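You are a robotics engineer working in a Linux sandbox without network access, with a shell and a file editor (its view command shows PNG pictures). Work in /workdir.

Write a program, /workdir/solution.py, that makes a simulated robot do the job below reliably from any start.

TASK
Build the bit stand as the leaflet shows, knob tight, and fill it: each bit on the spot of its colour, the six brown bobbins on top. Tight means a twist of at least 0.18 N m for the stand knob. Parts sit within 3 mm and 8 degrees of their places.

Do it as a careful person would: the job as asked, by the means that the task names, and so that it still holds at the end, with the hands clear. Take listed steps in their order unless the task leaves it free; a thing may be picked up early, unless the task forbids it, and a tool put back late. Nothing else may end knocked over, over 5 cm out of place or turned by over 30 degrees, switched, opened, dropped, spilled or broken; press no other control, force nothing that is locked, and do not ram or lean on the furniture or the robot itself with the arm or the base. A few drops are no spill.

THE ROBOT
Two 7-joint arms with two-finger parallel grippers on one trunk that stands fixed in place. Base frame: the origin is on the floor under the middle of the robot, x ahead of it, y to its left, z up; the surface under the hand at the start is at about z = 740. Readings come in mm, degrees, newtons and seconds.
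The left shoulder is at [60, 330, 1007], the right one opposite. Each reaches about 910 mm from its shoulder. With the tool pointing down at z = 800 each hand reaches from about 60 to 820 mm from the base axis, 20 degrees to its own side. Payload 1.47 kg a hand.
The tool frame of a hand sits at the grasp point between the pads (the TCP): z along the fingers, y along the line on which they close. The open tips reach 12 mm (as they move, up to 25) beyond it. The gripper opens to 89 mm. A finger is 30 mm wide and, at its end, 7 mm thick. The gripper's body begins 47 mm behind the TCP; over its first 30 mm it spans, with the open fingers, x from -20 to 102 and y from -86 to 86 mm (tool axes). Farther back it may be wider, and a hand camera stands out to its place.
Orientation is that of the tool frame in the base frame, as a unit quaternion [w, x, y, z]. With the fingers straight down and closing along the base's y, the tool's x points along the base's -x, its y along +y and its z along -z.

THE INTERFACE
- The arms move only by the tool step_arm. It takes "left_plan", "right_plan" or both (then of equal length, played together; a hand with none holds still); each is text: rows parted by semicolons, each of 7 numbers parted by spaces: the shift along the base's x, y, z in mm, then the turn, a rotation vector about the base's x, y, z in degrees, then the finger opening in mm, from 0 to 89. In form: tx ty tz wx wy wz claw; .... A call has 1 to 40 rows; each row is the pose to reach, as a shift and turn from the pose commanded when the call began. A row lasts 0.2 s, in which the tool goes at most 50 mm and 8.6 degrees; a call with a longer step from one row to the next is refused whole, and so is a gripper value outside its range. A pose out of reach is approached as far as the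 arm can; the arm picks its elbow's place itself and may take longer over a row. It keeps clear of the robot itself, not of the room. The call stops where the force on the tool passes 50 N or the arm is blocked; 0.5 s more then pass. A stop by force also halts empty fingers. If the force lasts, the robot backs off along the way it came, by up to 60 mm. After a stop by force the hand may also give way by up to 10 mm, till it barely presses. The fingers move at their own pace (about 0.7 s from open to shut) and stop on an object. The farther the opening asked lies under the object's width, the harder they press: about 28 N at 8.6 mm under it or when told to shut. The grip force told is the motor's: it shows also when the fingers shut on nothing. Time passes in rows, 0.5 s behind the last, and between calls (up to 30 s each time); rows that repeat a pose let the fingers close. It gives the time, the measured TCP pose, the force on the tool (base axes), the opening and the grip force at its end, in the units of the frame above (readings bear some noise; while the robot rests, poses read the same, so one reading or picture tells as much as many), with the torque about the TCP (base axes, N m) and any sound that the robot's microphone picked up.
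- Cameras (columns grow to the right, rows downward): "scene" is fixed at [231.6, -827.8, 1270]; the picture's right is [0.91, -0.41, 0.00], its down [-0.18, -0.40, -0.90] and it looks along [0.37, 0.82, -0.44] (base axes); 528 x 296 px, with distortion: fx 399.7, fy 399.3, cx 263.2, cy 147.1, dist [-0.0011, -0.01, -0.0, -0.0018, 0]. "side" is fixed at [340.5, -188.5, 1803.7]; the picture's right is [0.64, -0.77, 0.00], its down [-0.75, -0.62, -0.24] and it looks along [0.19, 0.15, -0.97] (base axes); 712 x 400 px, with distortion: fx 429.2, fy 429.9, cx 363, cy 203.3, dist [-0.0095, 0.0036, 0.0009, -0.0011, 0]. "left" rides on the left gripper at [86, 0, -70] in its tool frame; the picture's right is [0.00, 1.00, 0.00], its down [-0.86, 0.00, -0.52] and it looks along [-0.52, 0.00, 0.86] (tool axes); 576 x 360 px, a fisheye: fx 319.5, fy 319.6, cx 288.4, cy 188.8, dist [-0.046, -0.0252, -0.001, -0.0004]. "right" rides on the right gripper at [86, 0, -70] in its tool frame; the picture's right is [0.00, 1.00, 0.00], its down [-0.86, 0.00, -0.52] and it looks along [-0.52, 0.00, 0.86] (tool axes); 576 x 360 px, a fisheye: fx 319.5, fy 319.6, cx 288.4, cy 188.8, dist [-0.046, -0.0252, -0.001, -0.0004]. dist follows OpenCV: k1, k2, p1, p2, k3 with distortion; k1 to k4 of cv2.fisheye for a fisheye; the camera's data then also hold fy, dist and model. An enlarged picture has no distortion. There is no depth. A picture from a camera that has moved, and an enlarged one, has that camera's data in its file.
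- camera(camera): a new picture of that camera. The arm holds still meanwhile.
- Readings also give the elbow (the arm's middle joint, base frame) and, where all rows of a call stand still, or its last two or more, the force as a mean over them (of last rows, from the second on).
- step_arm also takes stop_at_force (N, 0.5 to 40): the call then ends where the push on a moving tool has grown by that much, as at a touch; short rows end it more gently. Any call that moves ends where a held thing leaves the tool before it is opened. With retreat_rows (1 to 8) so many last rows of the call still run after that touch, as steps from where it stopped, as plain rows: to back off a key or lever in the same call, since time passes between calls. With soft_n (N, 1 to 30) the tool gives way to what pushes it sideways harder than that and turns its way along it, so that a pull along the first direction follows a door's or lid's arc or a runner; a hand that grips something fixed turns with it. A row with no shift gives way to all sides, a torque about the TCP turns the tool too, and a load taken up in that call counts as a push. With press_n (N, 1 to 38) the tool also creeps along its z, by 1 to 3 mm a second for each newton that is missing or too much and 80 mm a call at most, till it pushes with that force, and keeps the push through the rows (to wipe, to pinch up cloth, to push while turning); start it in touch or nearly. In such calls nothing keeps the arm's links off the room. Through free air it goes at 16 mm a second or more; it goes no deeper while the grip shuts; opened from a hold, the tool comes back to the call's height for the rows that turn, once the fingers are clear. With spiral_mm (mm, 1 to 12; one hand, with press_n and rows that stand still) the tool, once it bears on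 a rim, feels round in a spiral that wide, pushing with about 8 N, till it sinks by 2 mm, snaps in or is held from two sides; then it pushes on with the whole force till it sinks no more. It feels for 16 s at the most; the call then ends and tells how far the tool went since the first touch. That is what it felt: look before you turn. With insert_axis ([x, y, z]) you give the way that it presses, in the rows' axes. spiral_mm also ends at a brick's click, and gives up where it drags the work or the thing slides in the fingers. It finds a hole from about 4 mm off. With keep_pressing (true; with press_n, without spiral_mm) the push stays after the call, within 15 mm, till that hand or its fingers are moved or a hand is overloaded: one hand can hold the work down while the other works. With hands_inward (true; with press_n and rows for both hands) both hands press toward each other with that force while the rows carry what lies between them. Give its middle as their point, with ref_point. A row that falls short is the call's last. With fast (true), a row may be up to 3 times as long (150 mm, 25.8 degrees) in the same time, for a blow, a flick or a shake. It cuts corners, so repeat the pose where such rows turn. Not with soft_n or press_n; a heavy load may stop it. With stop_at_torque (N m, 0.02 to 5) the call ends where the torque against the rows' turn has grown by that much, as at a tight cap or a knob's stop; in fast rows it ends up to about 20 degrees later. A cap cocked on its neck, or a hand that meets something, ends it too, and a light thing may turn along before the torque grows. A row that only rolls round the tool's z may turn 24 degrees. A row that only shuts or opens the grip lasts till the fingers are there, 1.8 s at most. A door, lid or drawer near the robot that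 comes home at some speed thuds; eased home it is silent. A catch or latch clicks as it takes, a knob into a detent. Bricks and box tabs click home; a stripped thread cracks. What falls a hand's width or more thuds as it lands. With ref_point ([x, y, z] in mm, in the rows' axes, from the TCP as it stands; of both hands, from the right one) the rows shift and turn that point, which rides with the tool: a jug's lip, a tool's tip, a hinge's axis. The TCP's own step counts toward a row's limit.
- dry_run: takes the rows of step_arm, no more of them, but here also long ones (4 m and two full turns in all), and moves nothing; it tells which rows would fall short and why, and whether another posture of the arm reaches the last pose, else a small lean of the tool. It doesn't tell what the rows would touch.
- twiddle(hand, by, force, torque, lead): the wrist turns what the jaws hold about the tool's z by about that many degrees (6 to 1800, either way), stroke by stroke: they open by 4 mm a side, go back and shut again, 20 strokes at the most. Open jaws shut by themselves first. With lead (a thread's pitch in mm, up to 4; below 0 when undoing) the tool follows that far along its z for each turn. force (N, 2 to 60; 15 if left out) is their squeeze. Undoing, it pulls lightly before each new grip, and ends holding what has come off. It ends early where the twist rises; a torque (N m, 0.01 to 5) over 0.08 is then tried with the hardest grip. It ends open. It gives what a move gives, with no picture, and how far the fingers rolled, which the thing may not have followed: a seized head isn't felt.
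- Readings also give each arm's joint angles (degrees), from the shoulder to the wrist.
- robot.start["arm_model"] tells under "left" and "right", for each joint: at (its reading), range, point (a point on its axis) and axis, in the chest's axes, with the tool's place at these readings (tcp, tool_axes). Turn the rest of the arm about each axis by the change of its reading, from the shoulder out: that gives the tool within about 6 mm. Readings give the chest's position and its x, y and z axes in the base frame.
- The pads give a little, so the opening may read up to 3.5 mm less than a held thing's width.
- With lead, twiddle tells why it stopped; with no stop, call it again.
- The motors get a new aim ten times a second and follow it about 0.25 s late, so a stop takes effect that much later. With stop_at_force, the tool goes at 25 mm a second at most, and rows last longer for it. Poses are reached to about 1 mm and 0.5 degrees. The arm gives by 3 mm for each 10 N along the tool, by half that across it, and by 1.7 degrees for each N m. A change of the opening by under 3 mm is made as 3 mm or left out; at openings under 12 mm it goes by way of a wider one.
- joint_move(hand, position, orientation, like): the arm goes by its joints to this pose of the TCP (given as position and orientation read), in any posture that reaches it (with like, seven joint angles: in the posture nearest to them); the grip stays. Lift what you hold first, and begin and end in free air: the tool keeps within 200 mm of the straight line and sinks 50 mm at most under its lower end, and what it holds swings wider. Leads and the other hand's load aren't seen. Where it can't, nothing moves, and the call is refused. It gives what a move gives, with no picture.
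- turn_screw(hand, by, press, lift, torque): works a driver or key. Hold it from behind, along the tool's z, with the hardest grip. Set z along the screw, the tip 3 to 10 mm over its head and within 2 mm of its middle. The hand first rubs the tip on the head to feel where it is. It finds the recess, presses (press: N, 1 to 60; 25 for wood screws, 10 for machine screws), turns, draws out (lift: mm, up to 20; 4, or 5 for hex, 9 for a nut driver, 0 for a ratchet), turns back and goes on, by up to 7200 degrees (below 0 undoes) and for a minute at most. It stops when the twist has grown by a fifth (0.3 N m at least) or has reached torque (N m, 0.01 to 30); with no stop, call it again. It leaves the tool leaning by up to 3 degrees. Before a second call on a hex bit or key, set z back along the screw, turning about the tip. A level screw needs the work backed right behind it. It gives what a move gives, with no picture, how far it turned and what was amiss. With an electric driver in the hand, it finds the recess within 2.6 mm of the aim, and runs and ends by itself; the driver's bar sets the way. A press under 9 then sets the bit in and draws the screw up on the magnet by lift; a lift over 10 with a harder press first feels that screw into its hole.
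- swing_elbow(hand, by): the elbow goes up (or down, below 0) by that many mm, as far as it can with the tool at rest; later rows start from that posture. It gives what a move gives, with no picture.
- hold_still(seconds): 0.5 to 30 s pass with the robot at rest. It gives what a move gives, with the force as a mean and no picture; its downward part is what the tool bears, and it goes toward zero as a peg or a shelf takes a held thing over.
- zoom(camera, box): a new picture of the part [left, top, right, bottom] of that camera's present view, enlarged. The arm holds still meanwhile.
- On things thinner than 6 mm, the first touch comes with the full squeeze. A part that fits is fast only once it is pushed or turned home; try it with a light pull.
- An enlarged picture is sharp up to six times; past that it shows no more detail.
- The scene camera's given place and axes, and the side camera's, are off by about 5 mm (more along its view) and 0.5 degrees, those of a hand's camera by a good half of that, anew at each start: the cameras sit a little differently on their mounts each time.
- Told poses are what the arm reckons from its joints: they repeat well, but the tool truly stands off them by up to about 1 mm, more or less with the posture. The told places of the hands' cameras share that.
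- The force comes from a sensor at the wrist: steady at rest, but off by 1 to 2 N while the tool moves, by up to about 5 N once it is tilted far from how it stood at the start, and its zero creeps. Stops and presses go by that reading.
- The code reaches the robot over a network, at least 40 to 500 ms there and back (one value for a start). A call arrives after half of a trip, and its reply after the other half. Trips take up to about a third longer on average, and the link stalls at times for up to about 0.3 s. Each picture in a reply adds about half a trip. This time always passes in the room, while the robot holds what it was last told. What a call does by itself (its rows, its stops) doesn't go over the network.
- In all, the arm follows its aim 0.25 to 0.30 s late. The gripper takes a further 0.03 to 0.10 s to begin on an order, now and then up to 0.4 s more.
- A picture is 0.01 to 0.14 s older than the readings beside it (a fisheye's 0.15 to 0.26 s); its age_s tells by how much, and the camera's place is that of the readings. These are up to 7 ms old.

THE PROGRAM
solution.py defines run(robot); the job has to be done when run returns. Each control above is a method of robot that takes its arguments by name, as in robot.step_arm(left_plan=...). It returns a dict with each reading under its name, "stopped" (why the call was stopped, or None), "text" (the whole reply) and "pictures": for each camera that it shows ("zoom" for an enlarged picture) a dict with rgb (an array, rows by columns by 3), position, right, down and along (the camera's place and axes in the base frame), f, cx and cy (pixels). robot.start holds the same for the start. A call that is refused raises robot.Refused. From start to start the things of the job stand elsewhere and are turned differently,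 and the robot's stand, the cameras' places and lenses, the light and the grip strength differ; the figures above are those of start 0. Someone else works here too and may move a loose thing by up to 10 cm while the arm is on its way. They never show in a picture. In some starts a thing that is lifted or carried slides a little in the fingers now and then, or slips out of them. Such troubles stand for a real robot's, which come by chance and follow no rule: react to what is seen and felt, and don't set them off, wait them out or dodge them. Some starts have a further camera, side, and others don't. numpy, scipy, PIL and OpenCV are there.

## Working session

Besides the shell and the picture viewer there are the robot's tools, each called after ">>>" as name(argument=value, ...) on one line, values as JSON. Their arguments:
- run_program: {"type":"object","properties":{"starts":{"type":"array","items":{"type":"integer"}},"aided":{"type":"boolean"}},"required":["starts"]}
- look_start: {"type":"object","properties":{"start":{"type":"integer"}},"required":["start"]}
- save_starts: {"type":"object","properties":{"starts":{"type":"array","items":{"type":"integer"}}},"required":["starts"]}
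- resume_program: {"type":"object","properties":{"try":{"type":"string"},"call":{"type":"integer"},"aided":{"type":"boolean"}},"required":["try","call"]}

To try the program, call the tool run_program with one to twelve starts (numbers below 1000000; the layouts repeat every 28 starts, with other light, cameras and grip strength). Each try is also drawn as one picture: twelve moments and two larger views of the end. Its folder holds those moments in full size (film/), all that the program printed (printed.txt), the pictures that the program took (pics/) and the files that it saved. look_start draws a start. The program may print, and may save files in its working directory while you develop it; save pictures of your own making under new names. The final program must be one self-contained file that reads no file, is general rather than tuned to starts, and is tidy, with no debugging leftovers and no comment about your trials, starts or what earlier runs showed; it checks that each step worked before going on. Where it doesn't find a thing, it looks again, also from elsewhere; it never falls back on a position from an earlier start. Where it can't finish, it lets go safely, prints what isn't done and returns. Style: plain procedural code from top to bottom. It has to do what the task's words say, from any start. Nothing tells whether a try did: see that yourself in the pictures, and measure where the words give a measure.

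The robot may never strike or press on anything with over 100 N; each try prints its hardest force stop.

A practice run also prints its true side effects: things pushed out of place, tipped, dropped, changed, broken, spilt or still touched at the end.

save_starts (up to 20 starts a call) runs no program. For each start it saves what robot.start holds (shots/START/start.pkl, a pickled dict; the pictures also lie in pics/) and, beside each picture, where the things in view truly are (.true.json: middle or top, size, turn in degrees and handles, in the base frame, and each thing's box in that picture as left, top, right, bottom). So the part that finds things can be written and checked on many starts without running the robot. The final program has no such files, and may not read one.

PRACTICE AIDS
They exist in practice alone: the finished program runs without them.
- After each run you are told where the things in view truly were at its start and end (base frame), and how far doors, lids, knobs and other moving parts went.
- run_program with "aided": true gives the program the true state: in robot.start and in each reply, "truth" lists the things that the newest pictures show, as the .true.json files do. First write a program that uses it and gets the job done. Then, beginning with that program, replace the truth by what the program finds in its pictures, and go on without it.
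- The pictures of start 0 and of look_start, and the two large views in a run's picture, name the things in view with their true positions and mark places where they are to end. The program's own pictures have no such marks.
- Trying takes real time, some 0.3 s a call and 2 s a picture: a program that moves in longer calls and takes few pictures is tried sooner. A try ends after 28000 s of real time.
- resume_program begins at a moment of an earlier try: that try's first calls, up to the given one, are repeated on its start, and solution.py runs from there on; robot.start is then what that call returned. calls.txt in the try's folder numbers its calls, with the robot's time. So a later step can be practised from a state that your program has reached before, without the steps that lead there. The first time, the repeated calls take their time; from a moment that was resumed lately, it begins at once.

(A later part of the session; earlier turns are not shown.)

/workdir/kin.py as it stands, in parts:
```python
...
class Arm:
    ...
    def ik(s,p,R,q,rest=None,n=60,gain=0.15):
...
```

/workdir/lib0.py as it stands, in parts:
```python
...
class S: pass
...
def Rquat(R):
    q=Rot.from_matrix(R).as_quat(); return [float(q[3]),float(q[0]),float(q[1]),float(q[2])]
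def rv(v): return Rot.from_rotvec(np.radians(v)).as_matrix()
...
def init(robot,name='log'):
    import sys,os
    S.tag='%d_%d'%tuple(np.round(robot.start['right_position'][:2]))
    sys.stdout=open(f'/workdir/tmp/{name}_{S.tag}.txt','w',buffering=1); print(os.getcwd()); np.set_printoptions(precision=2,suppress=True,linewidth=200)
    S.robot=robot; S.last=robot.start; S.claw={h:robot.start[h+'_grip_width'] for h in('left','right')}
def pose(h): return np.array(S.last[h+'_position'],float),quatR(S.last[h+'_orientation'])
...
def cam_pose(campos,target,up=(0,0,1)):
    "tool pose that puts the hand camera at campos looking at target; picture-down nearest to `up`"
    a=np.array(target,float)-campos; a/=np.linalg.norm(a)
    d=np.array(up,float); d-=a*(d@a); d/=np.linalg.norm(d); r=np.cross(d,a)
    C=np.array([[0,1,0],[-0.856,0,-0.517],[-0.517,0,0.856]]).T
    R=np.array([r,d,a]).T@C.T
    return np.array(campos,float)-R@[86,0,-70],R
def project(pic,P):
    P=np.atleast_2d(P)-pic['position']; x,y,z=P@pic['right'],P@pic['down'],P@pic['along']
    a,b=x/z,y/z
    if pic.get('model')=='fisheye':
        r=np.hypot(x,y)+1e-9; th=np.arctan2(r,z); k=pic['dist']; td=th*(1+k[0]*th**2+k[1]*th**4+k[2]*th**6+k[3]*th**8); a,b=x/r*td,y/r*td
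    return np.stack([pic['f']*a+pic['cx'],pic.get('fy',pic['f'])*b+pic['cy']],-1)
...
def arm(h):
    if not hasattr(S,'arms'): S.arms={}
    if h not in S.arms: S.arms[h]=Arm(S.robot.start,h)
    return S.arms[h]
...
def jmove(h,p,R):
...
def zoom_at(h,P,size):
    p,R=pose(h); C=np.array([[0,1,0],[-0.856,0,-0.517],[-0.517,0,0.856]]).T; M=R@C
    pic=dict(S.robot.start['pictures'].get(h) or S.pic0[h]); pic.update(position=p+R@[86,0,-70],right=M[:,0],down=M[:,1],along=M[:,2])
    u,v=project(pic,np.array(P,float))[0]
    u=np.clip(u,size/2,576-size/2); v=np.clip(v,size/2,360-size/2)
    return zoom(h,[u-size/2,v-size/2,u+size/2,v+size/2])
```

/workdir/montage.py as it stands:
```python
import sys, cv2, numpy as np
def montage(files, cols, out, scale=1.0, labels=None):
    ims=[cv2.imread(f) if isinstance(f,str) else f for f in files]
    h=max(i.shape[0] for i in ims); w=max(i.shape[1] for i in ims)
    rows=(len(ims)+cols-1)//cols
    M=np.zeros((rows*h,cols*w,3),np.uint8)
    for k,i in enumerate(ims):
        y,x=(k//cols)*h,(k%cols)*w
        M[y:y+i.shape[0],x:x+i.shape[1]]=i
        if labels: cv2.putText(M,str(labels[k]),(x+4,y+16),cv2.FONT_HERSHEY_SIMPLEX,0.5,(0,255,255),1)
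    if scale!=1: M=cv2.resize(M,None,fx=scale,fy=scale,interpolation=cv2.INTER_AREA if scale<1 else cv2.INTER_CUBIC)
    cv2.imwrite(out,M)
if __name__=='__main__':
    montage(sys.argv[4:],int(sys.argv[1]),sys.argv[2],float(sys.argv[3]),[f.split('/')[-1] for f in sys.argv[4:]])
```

View /workdir/tmp/m.png

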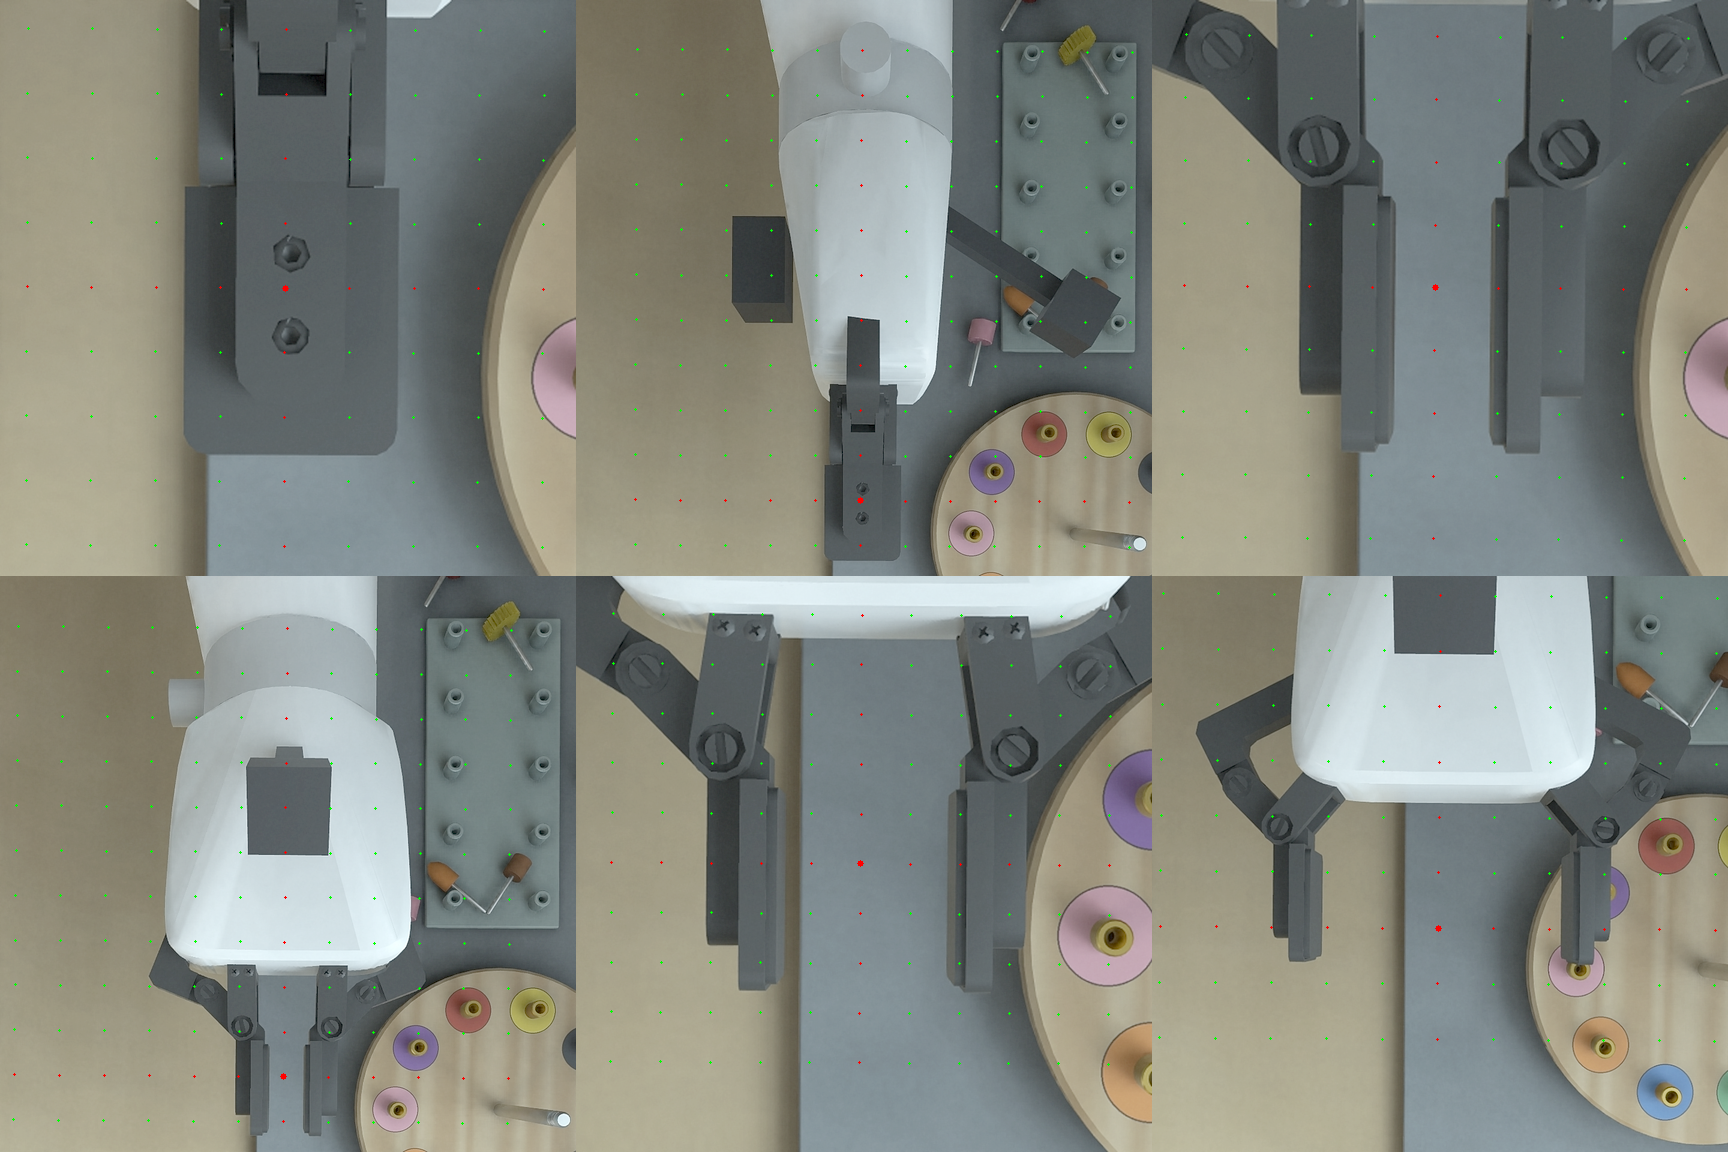

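```bash
cd /workdir
cat > solution.py <<'E'
import sys; sys.path.insert(0,'/workdir')
from lib0 import *
import pickle,os
SH={'left':np.array([60,330.,1007]),'right':np.array([60,-330.,1007])}
def look(h,c,t,size):
    c=np.array(c,float); up=SH[h]-c; up[2]=0
    p,R=cam_pose(c,t,up=up)
    p0,R0=pose(h)
    if np.linalg.norm(p-p0)>1:
        q,ep,er=arm(h).ik(p,R,[20,10,0,100,0,70,0],rest=np.array([np.nan,np.nan,0,np.nan,np.nan,np.nan,np.nan]),n=30)
        try: S.last=S.robot.joint_move(hand=h,position=[float(v) for v in p],orientation=Rquat(R),like=[float(v) for v in q])
        except S.robot.Refused as e: print('refused',e,c,q,ep,er)
    z=zoom_at(h,t,size); z['hand']=h; z['pose']=pose(h); z['target']=np.array(t,float); return z
def park(h):
    s=1 if h=='left' else -1
    jmove(h,*cam_pose(np.array([420,s*520,1120.]),[420,s*520,750],up=(-1,0,0)))
def run(robot):
    init(robot); t0=time.time(); out={'survey':[],'close':[],'cal':[]}
    T={}
    for t in robot.start['truth']: T[(t['name'],tuple(t['centre']))]=t
    out['truth']=list(T.values())
    base=np.array([t for t in T.values() if 'base' in t['name']][0]['centre']); base[2]=765
    for h,other,ys in (('right','left',(-350,-120)),('left','right',(110,340))):
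        park(other)
        for y in ys:
            for x in (510,730):
                out['survey'].append(look(h,[x-20,y,1090],[x,y,749],260))
        for t in T.values():
            c=np.array(t['centre'])
            if (c[1]>0)!=(h=='left') or 'base' in t['name']: continue
            a=np.radians(t['yaw']); d=np.array([np.cos(a),np.sin(a),0])
            o=np.array([-15,0,1040-c[2]])
            out['close'].append((t,[look(h,c+o+s*50*d,c,170) for s in (-1,1)]))
        r=SH[h]-base; a0=np.degrees(np.arctan2(r[1],r[0]))
        for da,tilt,roll in ((0,0,0),(0,20,100),(0,20,-100),(0,35,140),(70,30,0),(-70,30,0)):
            a=np.radians(a0+da); tl=np.radians(tilt)
            c=base+np.array([np.cos(a)*np.tan(tl),np.sin(a)*np.tan(tl),1])*290
            up=rv([0,0,a0+roll])@[1,0,0]
            jmove(h,*cam_pose(c,base,up=up))
            z=zoom_at(h,base,200); z['hand']=h; z['pose']=pose(h); out['cal'].append(z)
    pickle.dump(out,open('data.pkl','wb'))
    print(time.time()-t0)
E
```

```text
(no output)
```

>>> run_program(starts=[0,1,3,5,7,9,12,13], aided=true)

```text
start 0: the program ran to its end; ended at 137 s after 102 calls; force stops 0; side effects: none; picture: runs/007_start0/film.png
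truly, at the start (base frame, mm): bit stand base middle [615.0, -40.0, 809.0], turned -90.0 degrees; barrel stone middle [554.0, 76.0, 757.0], turned 167.0 degrees; bullet stone middle [590.0, 103.0, 759.0], turned -130.0 degrees; ball stone middle [751.0, 193.0, 754.0], turned -73.0 degrees; cup stone middle [734.0, -34.0, 755.0], turned -76.0 degrees; saucer stone middle [683.0, 159.0, 760.0], turned -172.0 degrees; felt cone middle [725.0, 283.0, 756.0], turned 85.0 degrees; rubber point middle [758.0, 103.0, 755.0], turned -151.0 degrees; bristle wheel middle [624.0, 259.0, 763.0], turned -147.0 degrees; flap wheel middle [578.0, 304.0, 758.0], turned 150.0 degrees; buffing wheel middle [720.0, 142.0, 760.0], turned 78.0 degrees; turned spacer middle [534.0, -290.0, 764.0], turned -26.0 degrees; upper tier middle [493.0, -209.0, 778.0], turned 89.0 degrees; sanding bobbin middle [621.0, 104.0, 759.0], turned 147.0 degrees; sanding bobbin middle [589.0, -175.0, 755.0], turned 33.0 degrees; sanding bobbin middle [686.0, -279.0, 755.0], turned 21.0 degrees
truly, at the end (base frame, mm): bit stand base middle [615.0, -40.0, 809.0], turned -90.0 degrees; barrel stone middle [554.0, 76.0, 757.0], turned 167.0 degrees; bullet stone middle [590.0, 103.0, 759.0], turned -130.0 degrees; ball stone middle [751.0, 193.0, 754.0], turned -73.0 degrees; cup stone middle [734.0, -34.0, 755.0], turned -76.0 degrees; saucer stone middle [683.0, 159.0, 760.0], turned -172.0 degrees; felt cone middle [725.0, 283.0, 756.0], turned 85.0 degrees; rubber point middle [758.0, 103.0, 755.0], turned -151.0 degrees; bristle wheel middle [624.0, 259.0, 763.0], turned -147.0 degrees; flap wheel middle [578.0, 304.0, 758.0], turned 150.0 degrees; buffing wheel middle [720.0, 142.0, 760.0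], turned 78.0 degrees; turned spacer middle [534.0, -290.0, 764.0], turned -26.0 degrees; upper tier middle [493.0, -209.0, 778.0], turned 89.0 degrees; sanding bobbin middle [621.0, 104.0, 759.0], turned 147.0 degrees; sanding bobbin middle [589.0, -175.0, 755.0], turned 33.0 degrees; sanding bobbin middle [686.0, -279.0, 755.0], turned 21.0 degrees

start 1: the program ran to its end; ended at 143 s after 102 calls; force stops 0; side effects: none; picture: runs/007_start1/film.png
truly, at the start (base frame, mm): bit stand base middle [576.0, -32.0, 809.0], turned -176.0 degrees; barrel stone middle [729.0, 25.0, 757.0], turned 14.0 degrees; bullet stone middle [693.0, -121.0, 755.0], turned 172.0 degrees; ball stone middle [584.0, 283.0, 757.0], turned 34.0 degrees; cup stone middle [722.0, 99.0, 754.0], turned 34.0 degrees; saucer stone middle [687.0, 177.0, 760.0], turned -98.0 degrees; felt cone middle [656.0, 284.0, 756.0], turned 3.0 degrees; rubber point middle [572.0, 140.0, 776.0], turned -89.0 degrees; bristle wheel middle [691.0, 222.0, 759.0], turned 107.0 degrees; flap wheel middle [694.0, 259.0, 758.0], turned -15.0 degrees; buffing wheel middle [736.0, -136.0, 760.0], turned 59.0 degrees; turned spacer middle [493.0, -306.0, 764.0], turned 130.0 degrees; upper tier middle [473.0, -208.0, 778.0], turned 164.0 degrees; sanding bobbin middle [581.0, -253.0, 755.0], turned 177.0 degrees; sanding bobbin middle [608.0, -217.0, 755.0], turned -55.0 degrees; sanding bobbin middle [725.0, -398.0, 755.0], turned -103.0 degrees
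truly, at the end (base frame, mm): bit stand base middle [576.0, -32.0, 809.0], turned -176.0 degrees; barrel stone middle [729.0, 25.0, 757.0], turned 14.0 degrees; bullet stone middle [693.0, -121.0, 755.0], turned 172.0 degrees; ball stone middle [584.0, 283.0, 757.0], turned 34.0 degrees; cup stone middle [722.0, 99.0, 754.0], turned 34.0 degrees; saucer stone middle [687.0, 177.0, 760.0], turned -98.0 degrees; felt cone middle [656.0, 284.0, 756.0], turned 3.0 degrees; rubber point middle [572.0, 140.0, 776.0], turned -89.0 degrees; bristle wheel middle [691.0, 222.0, 759.0], turned 107.0 degrees; flap wheel middle [694.0, 259.0, 758.0], turned -15.0 degrees; buffing wheel middle [736.0, -136.0, 760.0], turned 59.0 degrees; turned spacer middle [493.0, -306.0, 764.0], turned 130.0 degrees; upper tier middle [473.0, -208.0, 778.0], turned 164.0 degrees; sanding bobbin middle [581.0, -253.0, 755.0], turned 177.0 degrees; sanding bobbin middle [608.0, -217.0, 755.0], turned -55.0 degrees; sanding bobbin middle [725.0, -398.0, 755.0], turned -103.0 degrees

start 3: the program ran to its end; ended at 145 s after 102 calls; force stops 0; side effects: none; picture: runs/007_start3/film.png
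truly, at the start (base frame, mm): bit stand base middle [620.0, -40.0, 809.0], turned -90.0 degrees; barrel stone middle [669.0, 170.0, 761.0], turned -49.0 degrees; bullet stone middle [747.0, 56.0, 755.0], turned -58.0 degrees; ball stone middle [604.0, 286.0, 756.0], turned 115.0 degrees; cup stone middle [771.0, 157.0, 762.0], turned 86.0 degrees; saucer stone middle [586.0, 146.0, 759.0], turned 103.0 degrees; felt cone middle [680.0, 282.0, 755.0], turned -68.0 degrees; rubber point middle [603.0, 104.0, 759.0], turned -148.0 degrees; bristle wheel middle [718.0, 328.0, 759.0], turned 83.0 degrees; flap wheel middle [639.0, 321.0, 758.0], turned 159.0 degrees; buffing wheel middle [601.0, -185.0, 756.0], turned -159.0 degrees; turned spacer middle [523.0, -277.0, 764.0], turned 116.0 degrees; upper tier middle [451.0, -114.0, 776.0], turned -68.0 degrees; sanding bobbin middle [752.0, 113.0, 755.0], turned 14.0 degrees; sanding bobbin middle [760.0, -206.0, 755.0], turned 57.0 degrees; sanding bobbin middle [675.0, -309.0, 755.0], turned -33.0 degrees
truly, at the end (base frame, mm): bit stand base middle [620.0, -40.0, 809.0], turned -90.0 degrees; barrel stone middle [669.0, 170.0, 761.0], turned -49.0 degrees; bullet stone middle [747.0, 56.0, 755.0], turned -58.0 degrees; ball stone middle [604.0, 286.0, 756.0], turned 115.0 degrees; cup stone middle [771.0, 157.0, 762.0], turned 86.0 degrees; saucer stone middle [586.0, 146.0, 759.0], turned 103.0 degrees; felt cone middle [680.0, 282.0, 755.0], turned -68.0 degrees; rubber point middle [603.0, 104.0, 759.0], turned -148.0 degrees; bristle wheel middle [718.0, 328.0, 759.0], turned 83.0 degrees; flap wheel middle [639.0, 321.0, 758.0], turned 159.0 degrees; buffing wheel middle [601.0, -185.0, 756.0], turned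 -159.0 degrees; turned spacer middle [523.0, -277.0, 764.0], turned 116.0 degrees; upper tier middle [451.0, -114.0, 776.0], turned -68.0 degrees; sanding bobbin middle [752.0, 113.0, 755.0], turned 14.0 degrees; sanding bobbin middle [760.0, -206.0, 755.0], turned 57.0 degrees; sanding bobbin middle [675.0, -309.0, 755.0], turned -33.0 degrees

start 5: the program ran to its end; ended at 142 s after 102 calls; force stops 0; side effects: none; picture: runs/007_start5/film.png
truly, at the start (base frame, mm): bit stand base middle [620.0, 10.0, 809.0], turned -90.0 degrees; barrel stone middle [753.0, 204.0, 757.0], turned -83.0 degrees; bullet stone middle [698.0, 206.0, 755.0], turned -89.0 degrees; ball stone middle [662.0, 348.0, 754.0], turned 44.0 degrees; cup stone middle [549.0, 175.0, 754.0], turned 173.0 degrees; saucer stone middle [748.0, 50.0, 760.0], turned 165.0 degrees; felt cone middle [613.0, 363.0, 756.0], turned -97.0 degrees; rubber point middle [561.0, 213.0, 755.0], turned 14.0 degrees; bristle wheel middle [697.0, 314.0, 759.0], turned 103.0 degrees; flap wheel middle [740.0, 271.0, 758.0], turned -1.0 degrees; buffing wheel middle [609.0, 128.0, 760.0], turned 20.0 degrees; turned spacer middle [433.0, -258.0, 754.0], turned 86.0 degrees; upper tier middle [555.0, -160.0, 778.0], turned -90.0 degrees; sanding bobbin middle [765.0, -63.0, 755.0], turned 154.0 degrees; sanding bobbin middle [746.0, -213.0, 755.0], turned 68.0 degrees; sanding bobbin middle [646.0, -235.0, 759.0], turned -160.0 degrees
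truly, at the end (base frame, mm): bit stand base middle [620.0, 10.0, 809.0], turned -90.0 degrees; barrel stone middle [753.0, 204.0, 757.0], turned -83.0 degrees; bullet stone middle [698.0, 206.0, 755.0], turned -89.0 degrees; ball stone middle [662.0, 348.0, 754.0], turned 44.0 degrees; cup stone middle [549.0, 175.0, 754.0], turned 173.0 degrees; saucer stone middle [748.0, 50.0, 760.0], turned 165.0 degrees; felt cone middle [613.0, 363.0, 756.0], turned -97.0 degrees; rubber point middle [561.0, 213.0, 755.0], turned 14.0 degrees; bristle wheel middle [697.0, 314.0, 759.0], turned 103.0 degrees; flap wheel middle [740.0, 271.0, 758.0], turned -1.0 degrees; buffing wheel middle [609.0, 128.0, 760.0], turned 20.0 degrees; turned spacer middle [433.0, -258.0, 754.0], turned 86.0 degrees; upper tier middle [555.0, -160.0, 778.0], turned -90.0 degrees; sanding bobbin middle [765.0, -63.0, 755.0], turned 154.0 degrees; sanding bobbin middle [746.0, -213.0, 755.0], turned 68.0 degrees; sanding bobbin middle [646.0, -235.0, 759.0], turned -160.0 degrees

start 7: the program ran to its end; ended at 149 s after 102 calls; force stops 0; side effects: none; picture: runs/007_start7/film.png
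truly, at the start (base frame, mm): bit stand base middle [620.0, -40.0, 809.0], turned -90.0 degrees; barrel stone middle [643.0, 56.0, 757.0], turned 86.0 degrees; bullet stone middle [685.0, 94.0, 755.0], turned -10.0 degrees; ball stone middle [728.0, 318.0, 754.0], turned -40.0 degrees; cup stone middle [573.0, -168.0, 754.0], turned 157.0 degrees; saucer stone middle [557.0, 134.0, 760.0], turned 24.0 degrees; felt cone middle [728.0, 265.0, 756.0], turned -152.0 degrees; rubber point middle [642.0, -151.0, 755.0], turned -89.0 degrees; bristle wheel middle [581.0, 311.0, 759.0], turned 75.0 degrees; flap wheel middle [678.0, 217.0, 758.0], turned 66.0 degrees; buffing wheel middle [738.0, 66.0, 760.0], turned 20.0 degrees; turned spacer middle [503.0, -315.0, 764.0], turned -54.0 degrees; upper tier middle [453.0, -218.0, 776.0], turned 119.0 degrees; sanding bobbin middle [761.0, -168.0, 755.0], turned -135.0 degrees; sanding bobbin middle [731.0, -89.0, 755.0], turned 109.0 degrees; sanding bobbin middle [778.0, -333.0, 761.0], turned -98.0 degrees
truly, at the end (base frame, mm): bit stand base middle [620.0, -40.0, 809.0], turned -90.0 degrees; barrel stone middle [643.0, 56.0, 757.0], turned 86.0 degrees; bullet stone middle [685.0, 94.0, 755.0], turned -10.0 degrees; ball stone middle [728.0, 318.0, 754.0], turned -40.0 degrees; cup stone middle [573.0, -168.0, 754.0], turned 157.0 degrees; saucer stone middle [557.0, 134.0, 760.0], turned 24.0 degrees; felt cone middle [728.0, 265.0, 756.0], turned -152.0 degrees; rubber point middle [642.0, -151.0, 755.0], turned -89.0 degrees; bristle wheel middle [581.0, 311.0, 759.0], turned 75.0 degrees; flap wheel middle [678.0, 217.0, 758.0], turned 66.0 degrees; buffing wheel middle [738.0, 66.0, 760.0], turned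 20.0 degrees; turned spacer middle [503.0, -315.0, 764.0], turned -54.0 degrees; upper tier middle [453.0, -218.0, 776.0], turned 119.0 degrees; sanding bobbin middle [761.0, -168.0, 755.0], turned -135.0 degrees; sanding bobbin middle [731.0, -89.0, 755.0], turned 109.0 degrees; sanding bobbin middle [778.0, -333.0, 761.0], turned -98.0 degrees

start 9: the program ran to its end; ended at 141 s after 102 calls; force stops 0; side effects: none; picture: runs/007_start9/film.png
truly, at the start (base frame, mm): bit stand base middle [574.0, 10.0, 809.0], turned 7.0 degrees; barrel stone middle [682.0, 234.0, 757.0], turned 121.0 degrees; bullet stone middle [592.0, 231.0, 777.0], turned -90.0 degrees; ball stone middle [740.0, 282.0, 754.0], turned 19.0 degrees; cup stone middle [686.0, 188.0, 754.0], turned 172.0 degrees; saucer stone middle [622.0, 153.0, 764.0], turned 150.0 degrees; felt cone middle [646.0, 384.0, 756.0], turned -36.0 degrees; rubber point middle [765.0, 218.0, 755.0], turned -97.0 degrees; bristle wheel middle [734.0, 240.0, 759.0], turned -95.0 degrees; flap wheel middle [683.0, 359.0, 758.0], turned -126.0 degrees; buffing wheel middle [725.0, 156.0, 760.0], turned -58.0 degrees; turned spacer middle [539.0, -262.0, 764.0], turned -42.0 degrees; upper tier middle [555.0, -160.0, 778.0], turned -90.0 degrees; sanding bobbin middle [764.0, -169.0, 755.0], turned 28.0 degrees; sanding bobbin middle [757.0, -111.0, 755.0], turned 178.0 degrees; sanding bobbin middle [692.0, -308.0, 755.0], turned -75.0 degrees
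truly, at the end (base frame, mm): bit stand base middle [574.0, 10.0, 809.0], turned 7.0 degrees; barrel stone middle [682.0, 234.0, 757.0], turned 121.0 degrees; bullet stone middle [592.0, 231.0, 777.0], turned -90.0 degrees; ball stone middle [740.0, 282.0, 754.0], turned 19.0 degrees; cup stone middle [686.0, 188.0, 754.0], turned 172.0 degrees; saucer stone middle [622.0, 153.0, 764.0], turned 150.0 degrees; felt cone middle [646.0, 384.0, 756.0], turned -36.0 degrees; rubber point middle [765.0, 218.0, 755.0], turned -97.0 degrees; bristle wheel middle [734.0, 240.0, 759.0], turned -95.0 degrees; flap wheel middle [683.0, 359.0, 758.0], turned -126.0 degrees; buffing wheel middle [725.0, 156.0, 760.0], turned -58.0 degrees; turned spacer middle [539.0, -262.0, 764.0], turned -42.0 degrees; upper tier middle [555.0, -160.0, 778.0], turned -90.0 degrees; sanding bobbin middle [764.0, -169.0, 755.0], turned 28.0 degrees; sanding bobbin middle [757.0, -111.0, 755.0], turned 178.0 degrees; sanding bobbin middle [692.0, -308.0, 755.0], turned -75.0 degrees

start 12: the program ran to its end; ended at 150 s after 102 calls; force stops 0; side effects: none; picture: runs/007_start12/film.png
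truly, at the start (base frame, mm): bit stand base middle [620.0, -40.0, 809.0], turned -90.0 degrees; barrel stone middle [603.0, 77.0, 757.0], turned 11.0 degrees; bullet stone middle [717.0, 155.0, 755.0], turned 146.0 degrees; ball stone middle [713.0, 331.0, 754.0], turned 61.0 degrees; cup stone middle [713.0, 121.0, 754.0], turned -6.0 degrees; saucer stone middle [752.0, 90.0, 760.0], turned -44.0 degrees; felt cone middle [700.0, 288.0, 756.0], turned 122.0 degrees; rubber point middle [694.0, 91.0, 755.0], turned 43.0 degrees; bristle wheel middle [616.0, 343.0, 759.0], turned -70.0 degrees; flap wheel middle [592.0, 224.0, 774.0], turned -90.0 degrees; buffing wheel middle [550.0, 108.0, 756.0], turned 140.0 degrees; turned spacer middle [480.0, -294.0, 764.0], turned 81.0 degrees; upper tier middle [534.0, -216.0, 778.0], turned 176.0 degrees; sanding bobbin middle [762.0, -167.0, 755.0], turned -102.0 degrees; sanding bobbin middle [759.0, 36.0, 755.0], turned -63.0 degrees; sanding bobbin middle [697.0, -426.0, 761.0], turned -55.0 degrees
truly, at the end (base frame, mm): bit stand base middle [620.0, -40.0, 809.0], turned -90.0 degrees; barrel stone middle [603.0, 77.0, 757.0], turned 11.0 degrees; bullet stone middle [717.0, 155.0, 755.0], turned 146.0 degrees; ball stone middle [713.0, 331.0, 754.0], turned 61.0 degrees; cup stone middle [713.0, 121.0, 754.0], turned -6.0 degrees; saucer stone middle [752.0, 90.0, 760.0], turned -44.0 degrees; felt cone middle [700.0, 288.0, 756.0], turned 122.0 degrees; rubber point middle [694.0, 91.0, 755.0], turned 43.0 degrees; bristle wheel middle [616.0, 343.0, 759.0], turned -70.0 degrees; flap wheel middle [592.0, 224.0, 774.0], turned -90.0 degrees; buffing wheel middle [550.0, 108.0, 756.0], turned 140.0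 degrees; turned spacer middle [480.0, -294.0, 764.0], turned 81.0 degrees; upper tier middle [534.0, -216.0, 778.0], turned 176.0 degrees; sanding bobbin middle [762.0, -167.0, 755.0], turned -102.0 degrees; sanding bobbin middle [759.0, 36.0, 755.0], turned -63.0 degrees; sanding bobbin middle [697.0, -426.0, 761.0], turned -55.0 degrees

start 13: the program ran to its end; ended at 134 s after 102 calls; force stops 0; side effects: none; picture: runs/007_start13/film.png
truly, at the start (base frame, mm): bit stand base middle [670.0, 10.0, 809.0], turned -90.0 degrees; barrel stone middle [596.0, 198.0, 757.0], turned 178.0 degrees; bullet stone middle [732.0, 140.0, 755.0], turned -31.0 degrees; ball stone middle [740.0, 294.0, 754.0], turned 139.0 degrees; cup stone middle [691.0, 208.0, 758.0], turned -56.0 degrees; saucer stone middle [778.0, 201.0, 760.0], turned -91.0 degrees; felt cone middle [660.0, 307.0, 760.0], turned -59.0 degrees; rubber point middle [785.0, 66.0, 755.0], turned 93.0 degrees; bristle wheel middle [739.0, 233.0, 756.0], turned -80.0 degrees; flap wheel middle [686.0, 363.0, 758.0], turned 164.0 degrees; buffing wheel middle [766.0, 160.0, 760.0], turned -154.0 degrees; turned spacer middle [610.0, -260.0, 764.0], turned -90.0 degrees; upper tier middle [504.0, -174.0, 777.0], turned 121.0 degrees; sanding bobbin middle [673.0, -113.0, 755.0], turned 71.0 degrees; sanding bobbin middle [800.0, -152.0, 755.0], turned 112.0 degrees; sanding bobbin middle [766.0, -325.0, 755.0], turned -133.0 degrees
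truly, at the end (base frame, mm): bit stand base middle [670.0, 10.0, 809.0], turned -90.0 degrees; barrel stone middle [596.0, 198.0, 757.0], turned 178.0 degrees; bullet stone middle [732.0, 140.0, 755.0], turned -31.0 degrees; ball stone middle [740.0, 294.0, 754.0], turned 139.0 degrees; cup stone middle [691.0, 208.0, 758.0], turned -56.0 degrees; saucer stone middle [778.0, 201.0, 760.0], turned -91.0 degrees; felt cone middle [660.0, 307.0, 760.0], turned -59.0 degrees; rubber point middle [785.0, 66.0, 755.0], turned 93.0 degrees; bristle wheel middle [739.0, 233.0, 756.0], turned -80.0 degrees; flap wheel middle [686.0, 363.0, 758.0], turned 164.0 degrees; buffing wheel middle [766.0, 160.0, 760.0], turned -154.0 degrees; turned spacer middle [610.0, -260.0, 764.0], turned -90.0 degrees; upper tier middle [504.0, -174.0, 777.0], turned 121.0 degrees; sanding bobbin middle [673.0, -113.0, 755.0], turned 71.0 degrees; sanding bobbin middle [800.0, -152.0, 755.0], turned 112.0 degrees; sanding bobbin middle [766.0, -325.0, 755.0], turned -133.0 degrees
```

```bash
cd /workdir; for f in tmp/log_*.txt; do head -1 $f; grep -c refused $f; tail -1 $f; stat -c %y $f; done | paste - - - -; df -h /workdir | tail -1; du -sh runs; cat > dd.py <<'E'
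import pickle,numpy as np,cv2
from montage import montage
STARTS=[0,1,3,5,7,9,12,13]
def load(s): return pickle.load(open(f'/workdir/runs/007_start{s}/data.pkl','rb'))
def bgr(z,g=0.75): return np.clip((z['rgb'][...,::-1]/255.)**g*255,0,255).astype(np.uint8).copy()
E
python3 - <<'E'
from dd import *
d=load(3)
montage([bgr(z) for z in d['survey']],4,'tmp/m.png',0.85)
E
```

```text
/workdir/runs/007_start5	0	217.5077519416809	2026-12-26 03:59:12.161692102 +0000
/workdir/runs/007_start9	0	206.6045925617218	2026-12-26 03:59:42.061693363 +0000
/workdir/runs/007_start0	0	204.8259735107422	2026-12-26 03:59:37.081693153 +0000
/workdir/runs/007_start3	0	225.664564371109	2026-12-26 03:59:20.897692470 +0000
/workdir/runs/007_start7	0	214.09813165664673	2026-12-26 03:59:50.737693729 +0000
/workdir/runs/007_start13	0	201.61027073860168	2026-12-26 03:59:40.209693285 +0000
/workdir/runs/007_start12	0	227.47197580337524	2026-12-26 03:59:20.669692460 +0000
/workdir/runs/007_start1	0	224.89102721214294	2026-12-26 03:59:18.893692386 +0000
/dev/vda        252G  2.0G   80G   3% /
622M	runs
```

View /workdir/tmp/m.png

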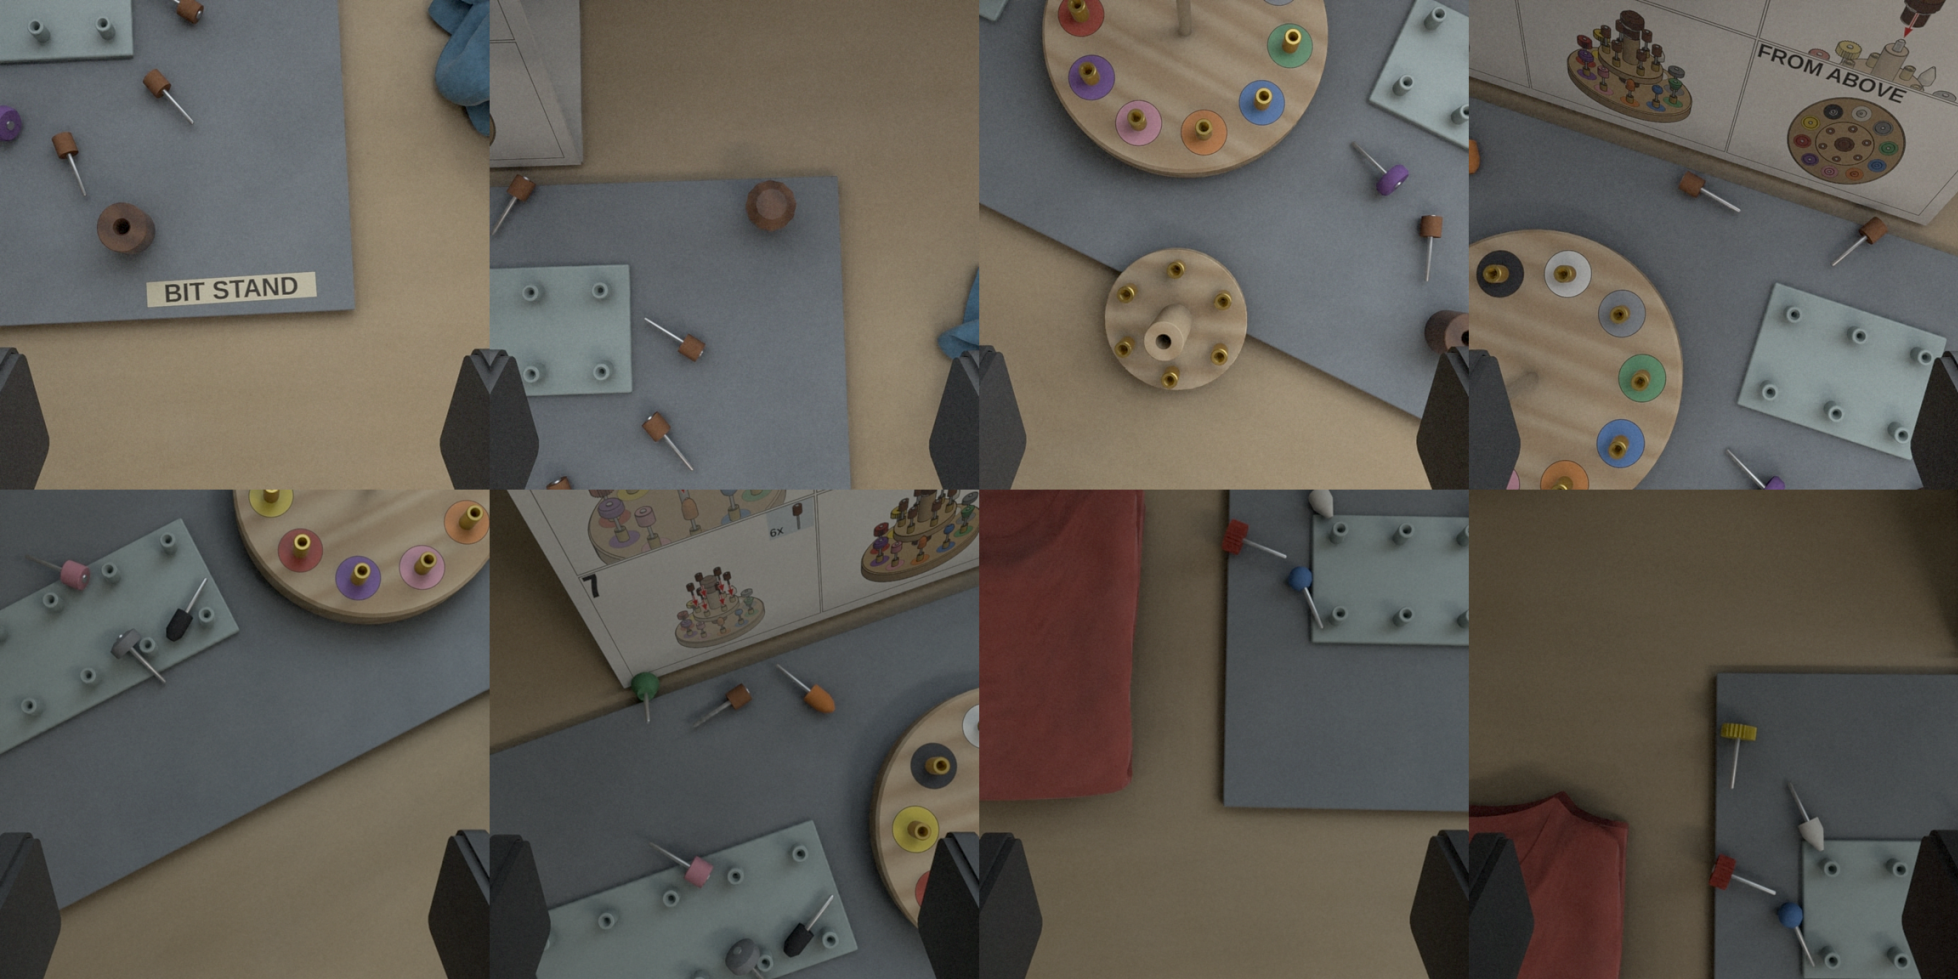

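```bash
cd /workdir; python3 - <<'E'
from dd import *
from lib0 import project
names=['barrel stone','bullet stone','ball stone','cup stone','saucer stone','felt cone','rubber point','bristle wheel','flap wheel','buffing wheel','sanding bobbin']
rows={n:[] for n in names}
for s in STARTS:
    d=load(s); seen=set()
    for t,vs in d['close']:
        if t['name'] in rows and t['name'] not in seen:
            seen.add(t['name']); z=vs[0]; u,v=project(z,t['centre'])[0].astype(int)
            rows[t['name']].append(bgr(z)[v-110:v+110,u-110:u+110])
montage([rows[n][k] for k in range(8) for n in names],11,'tmp/m.png',0.82)
E
```

```text
(no output)
```

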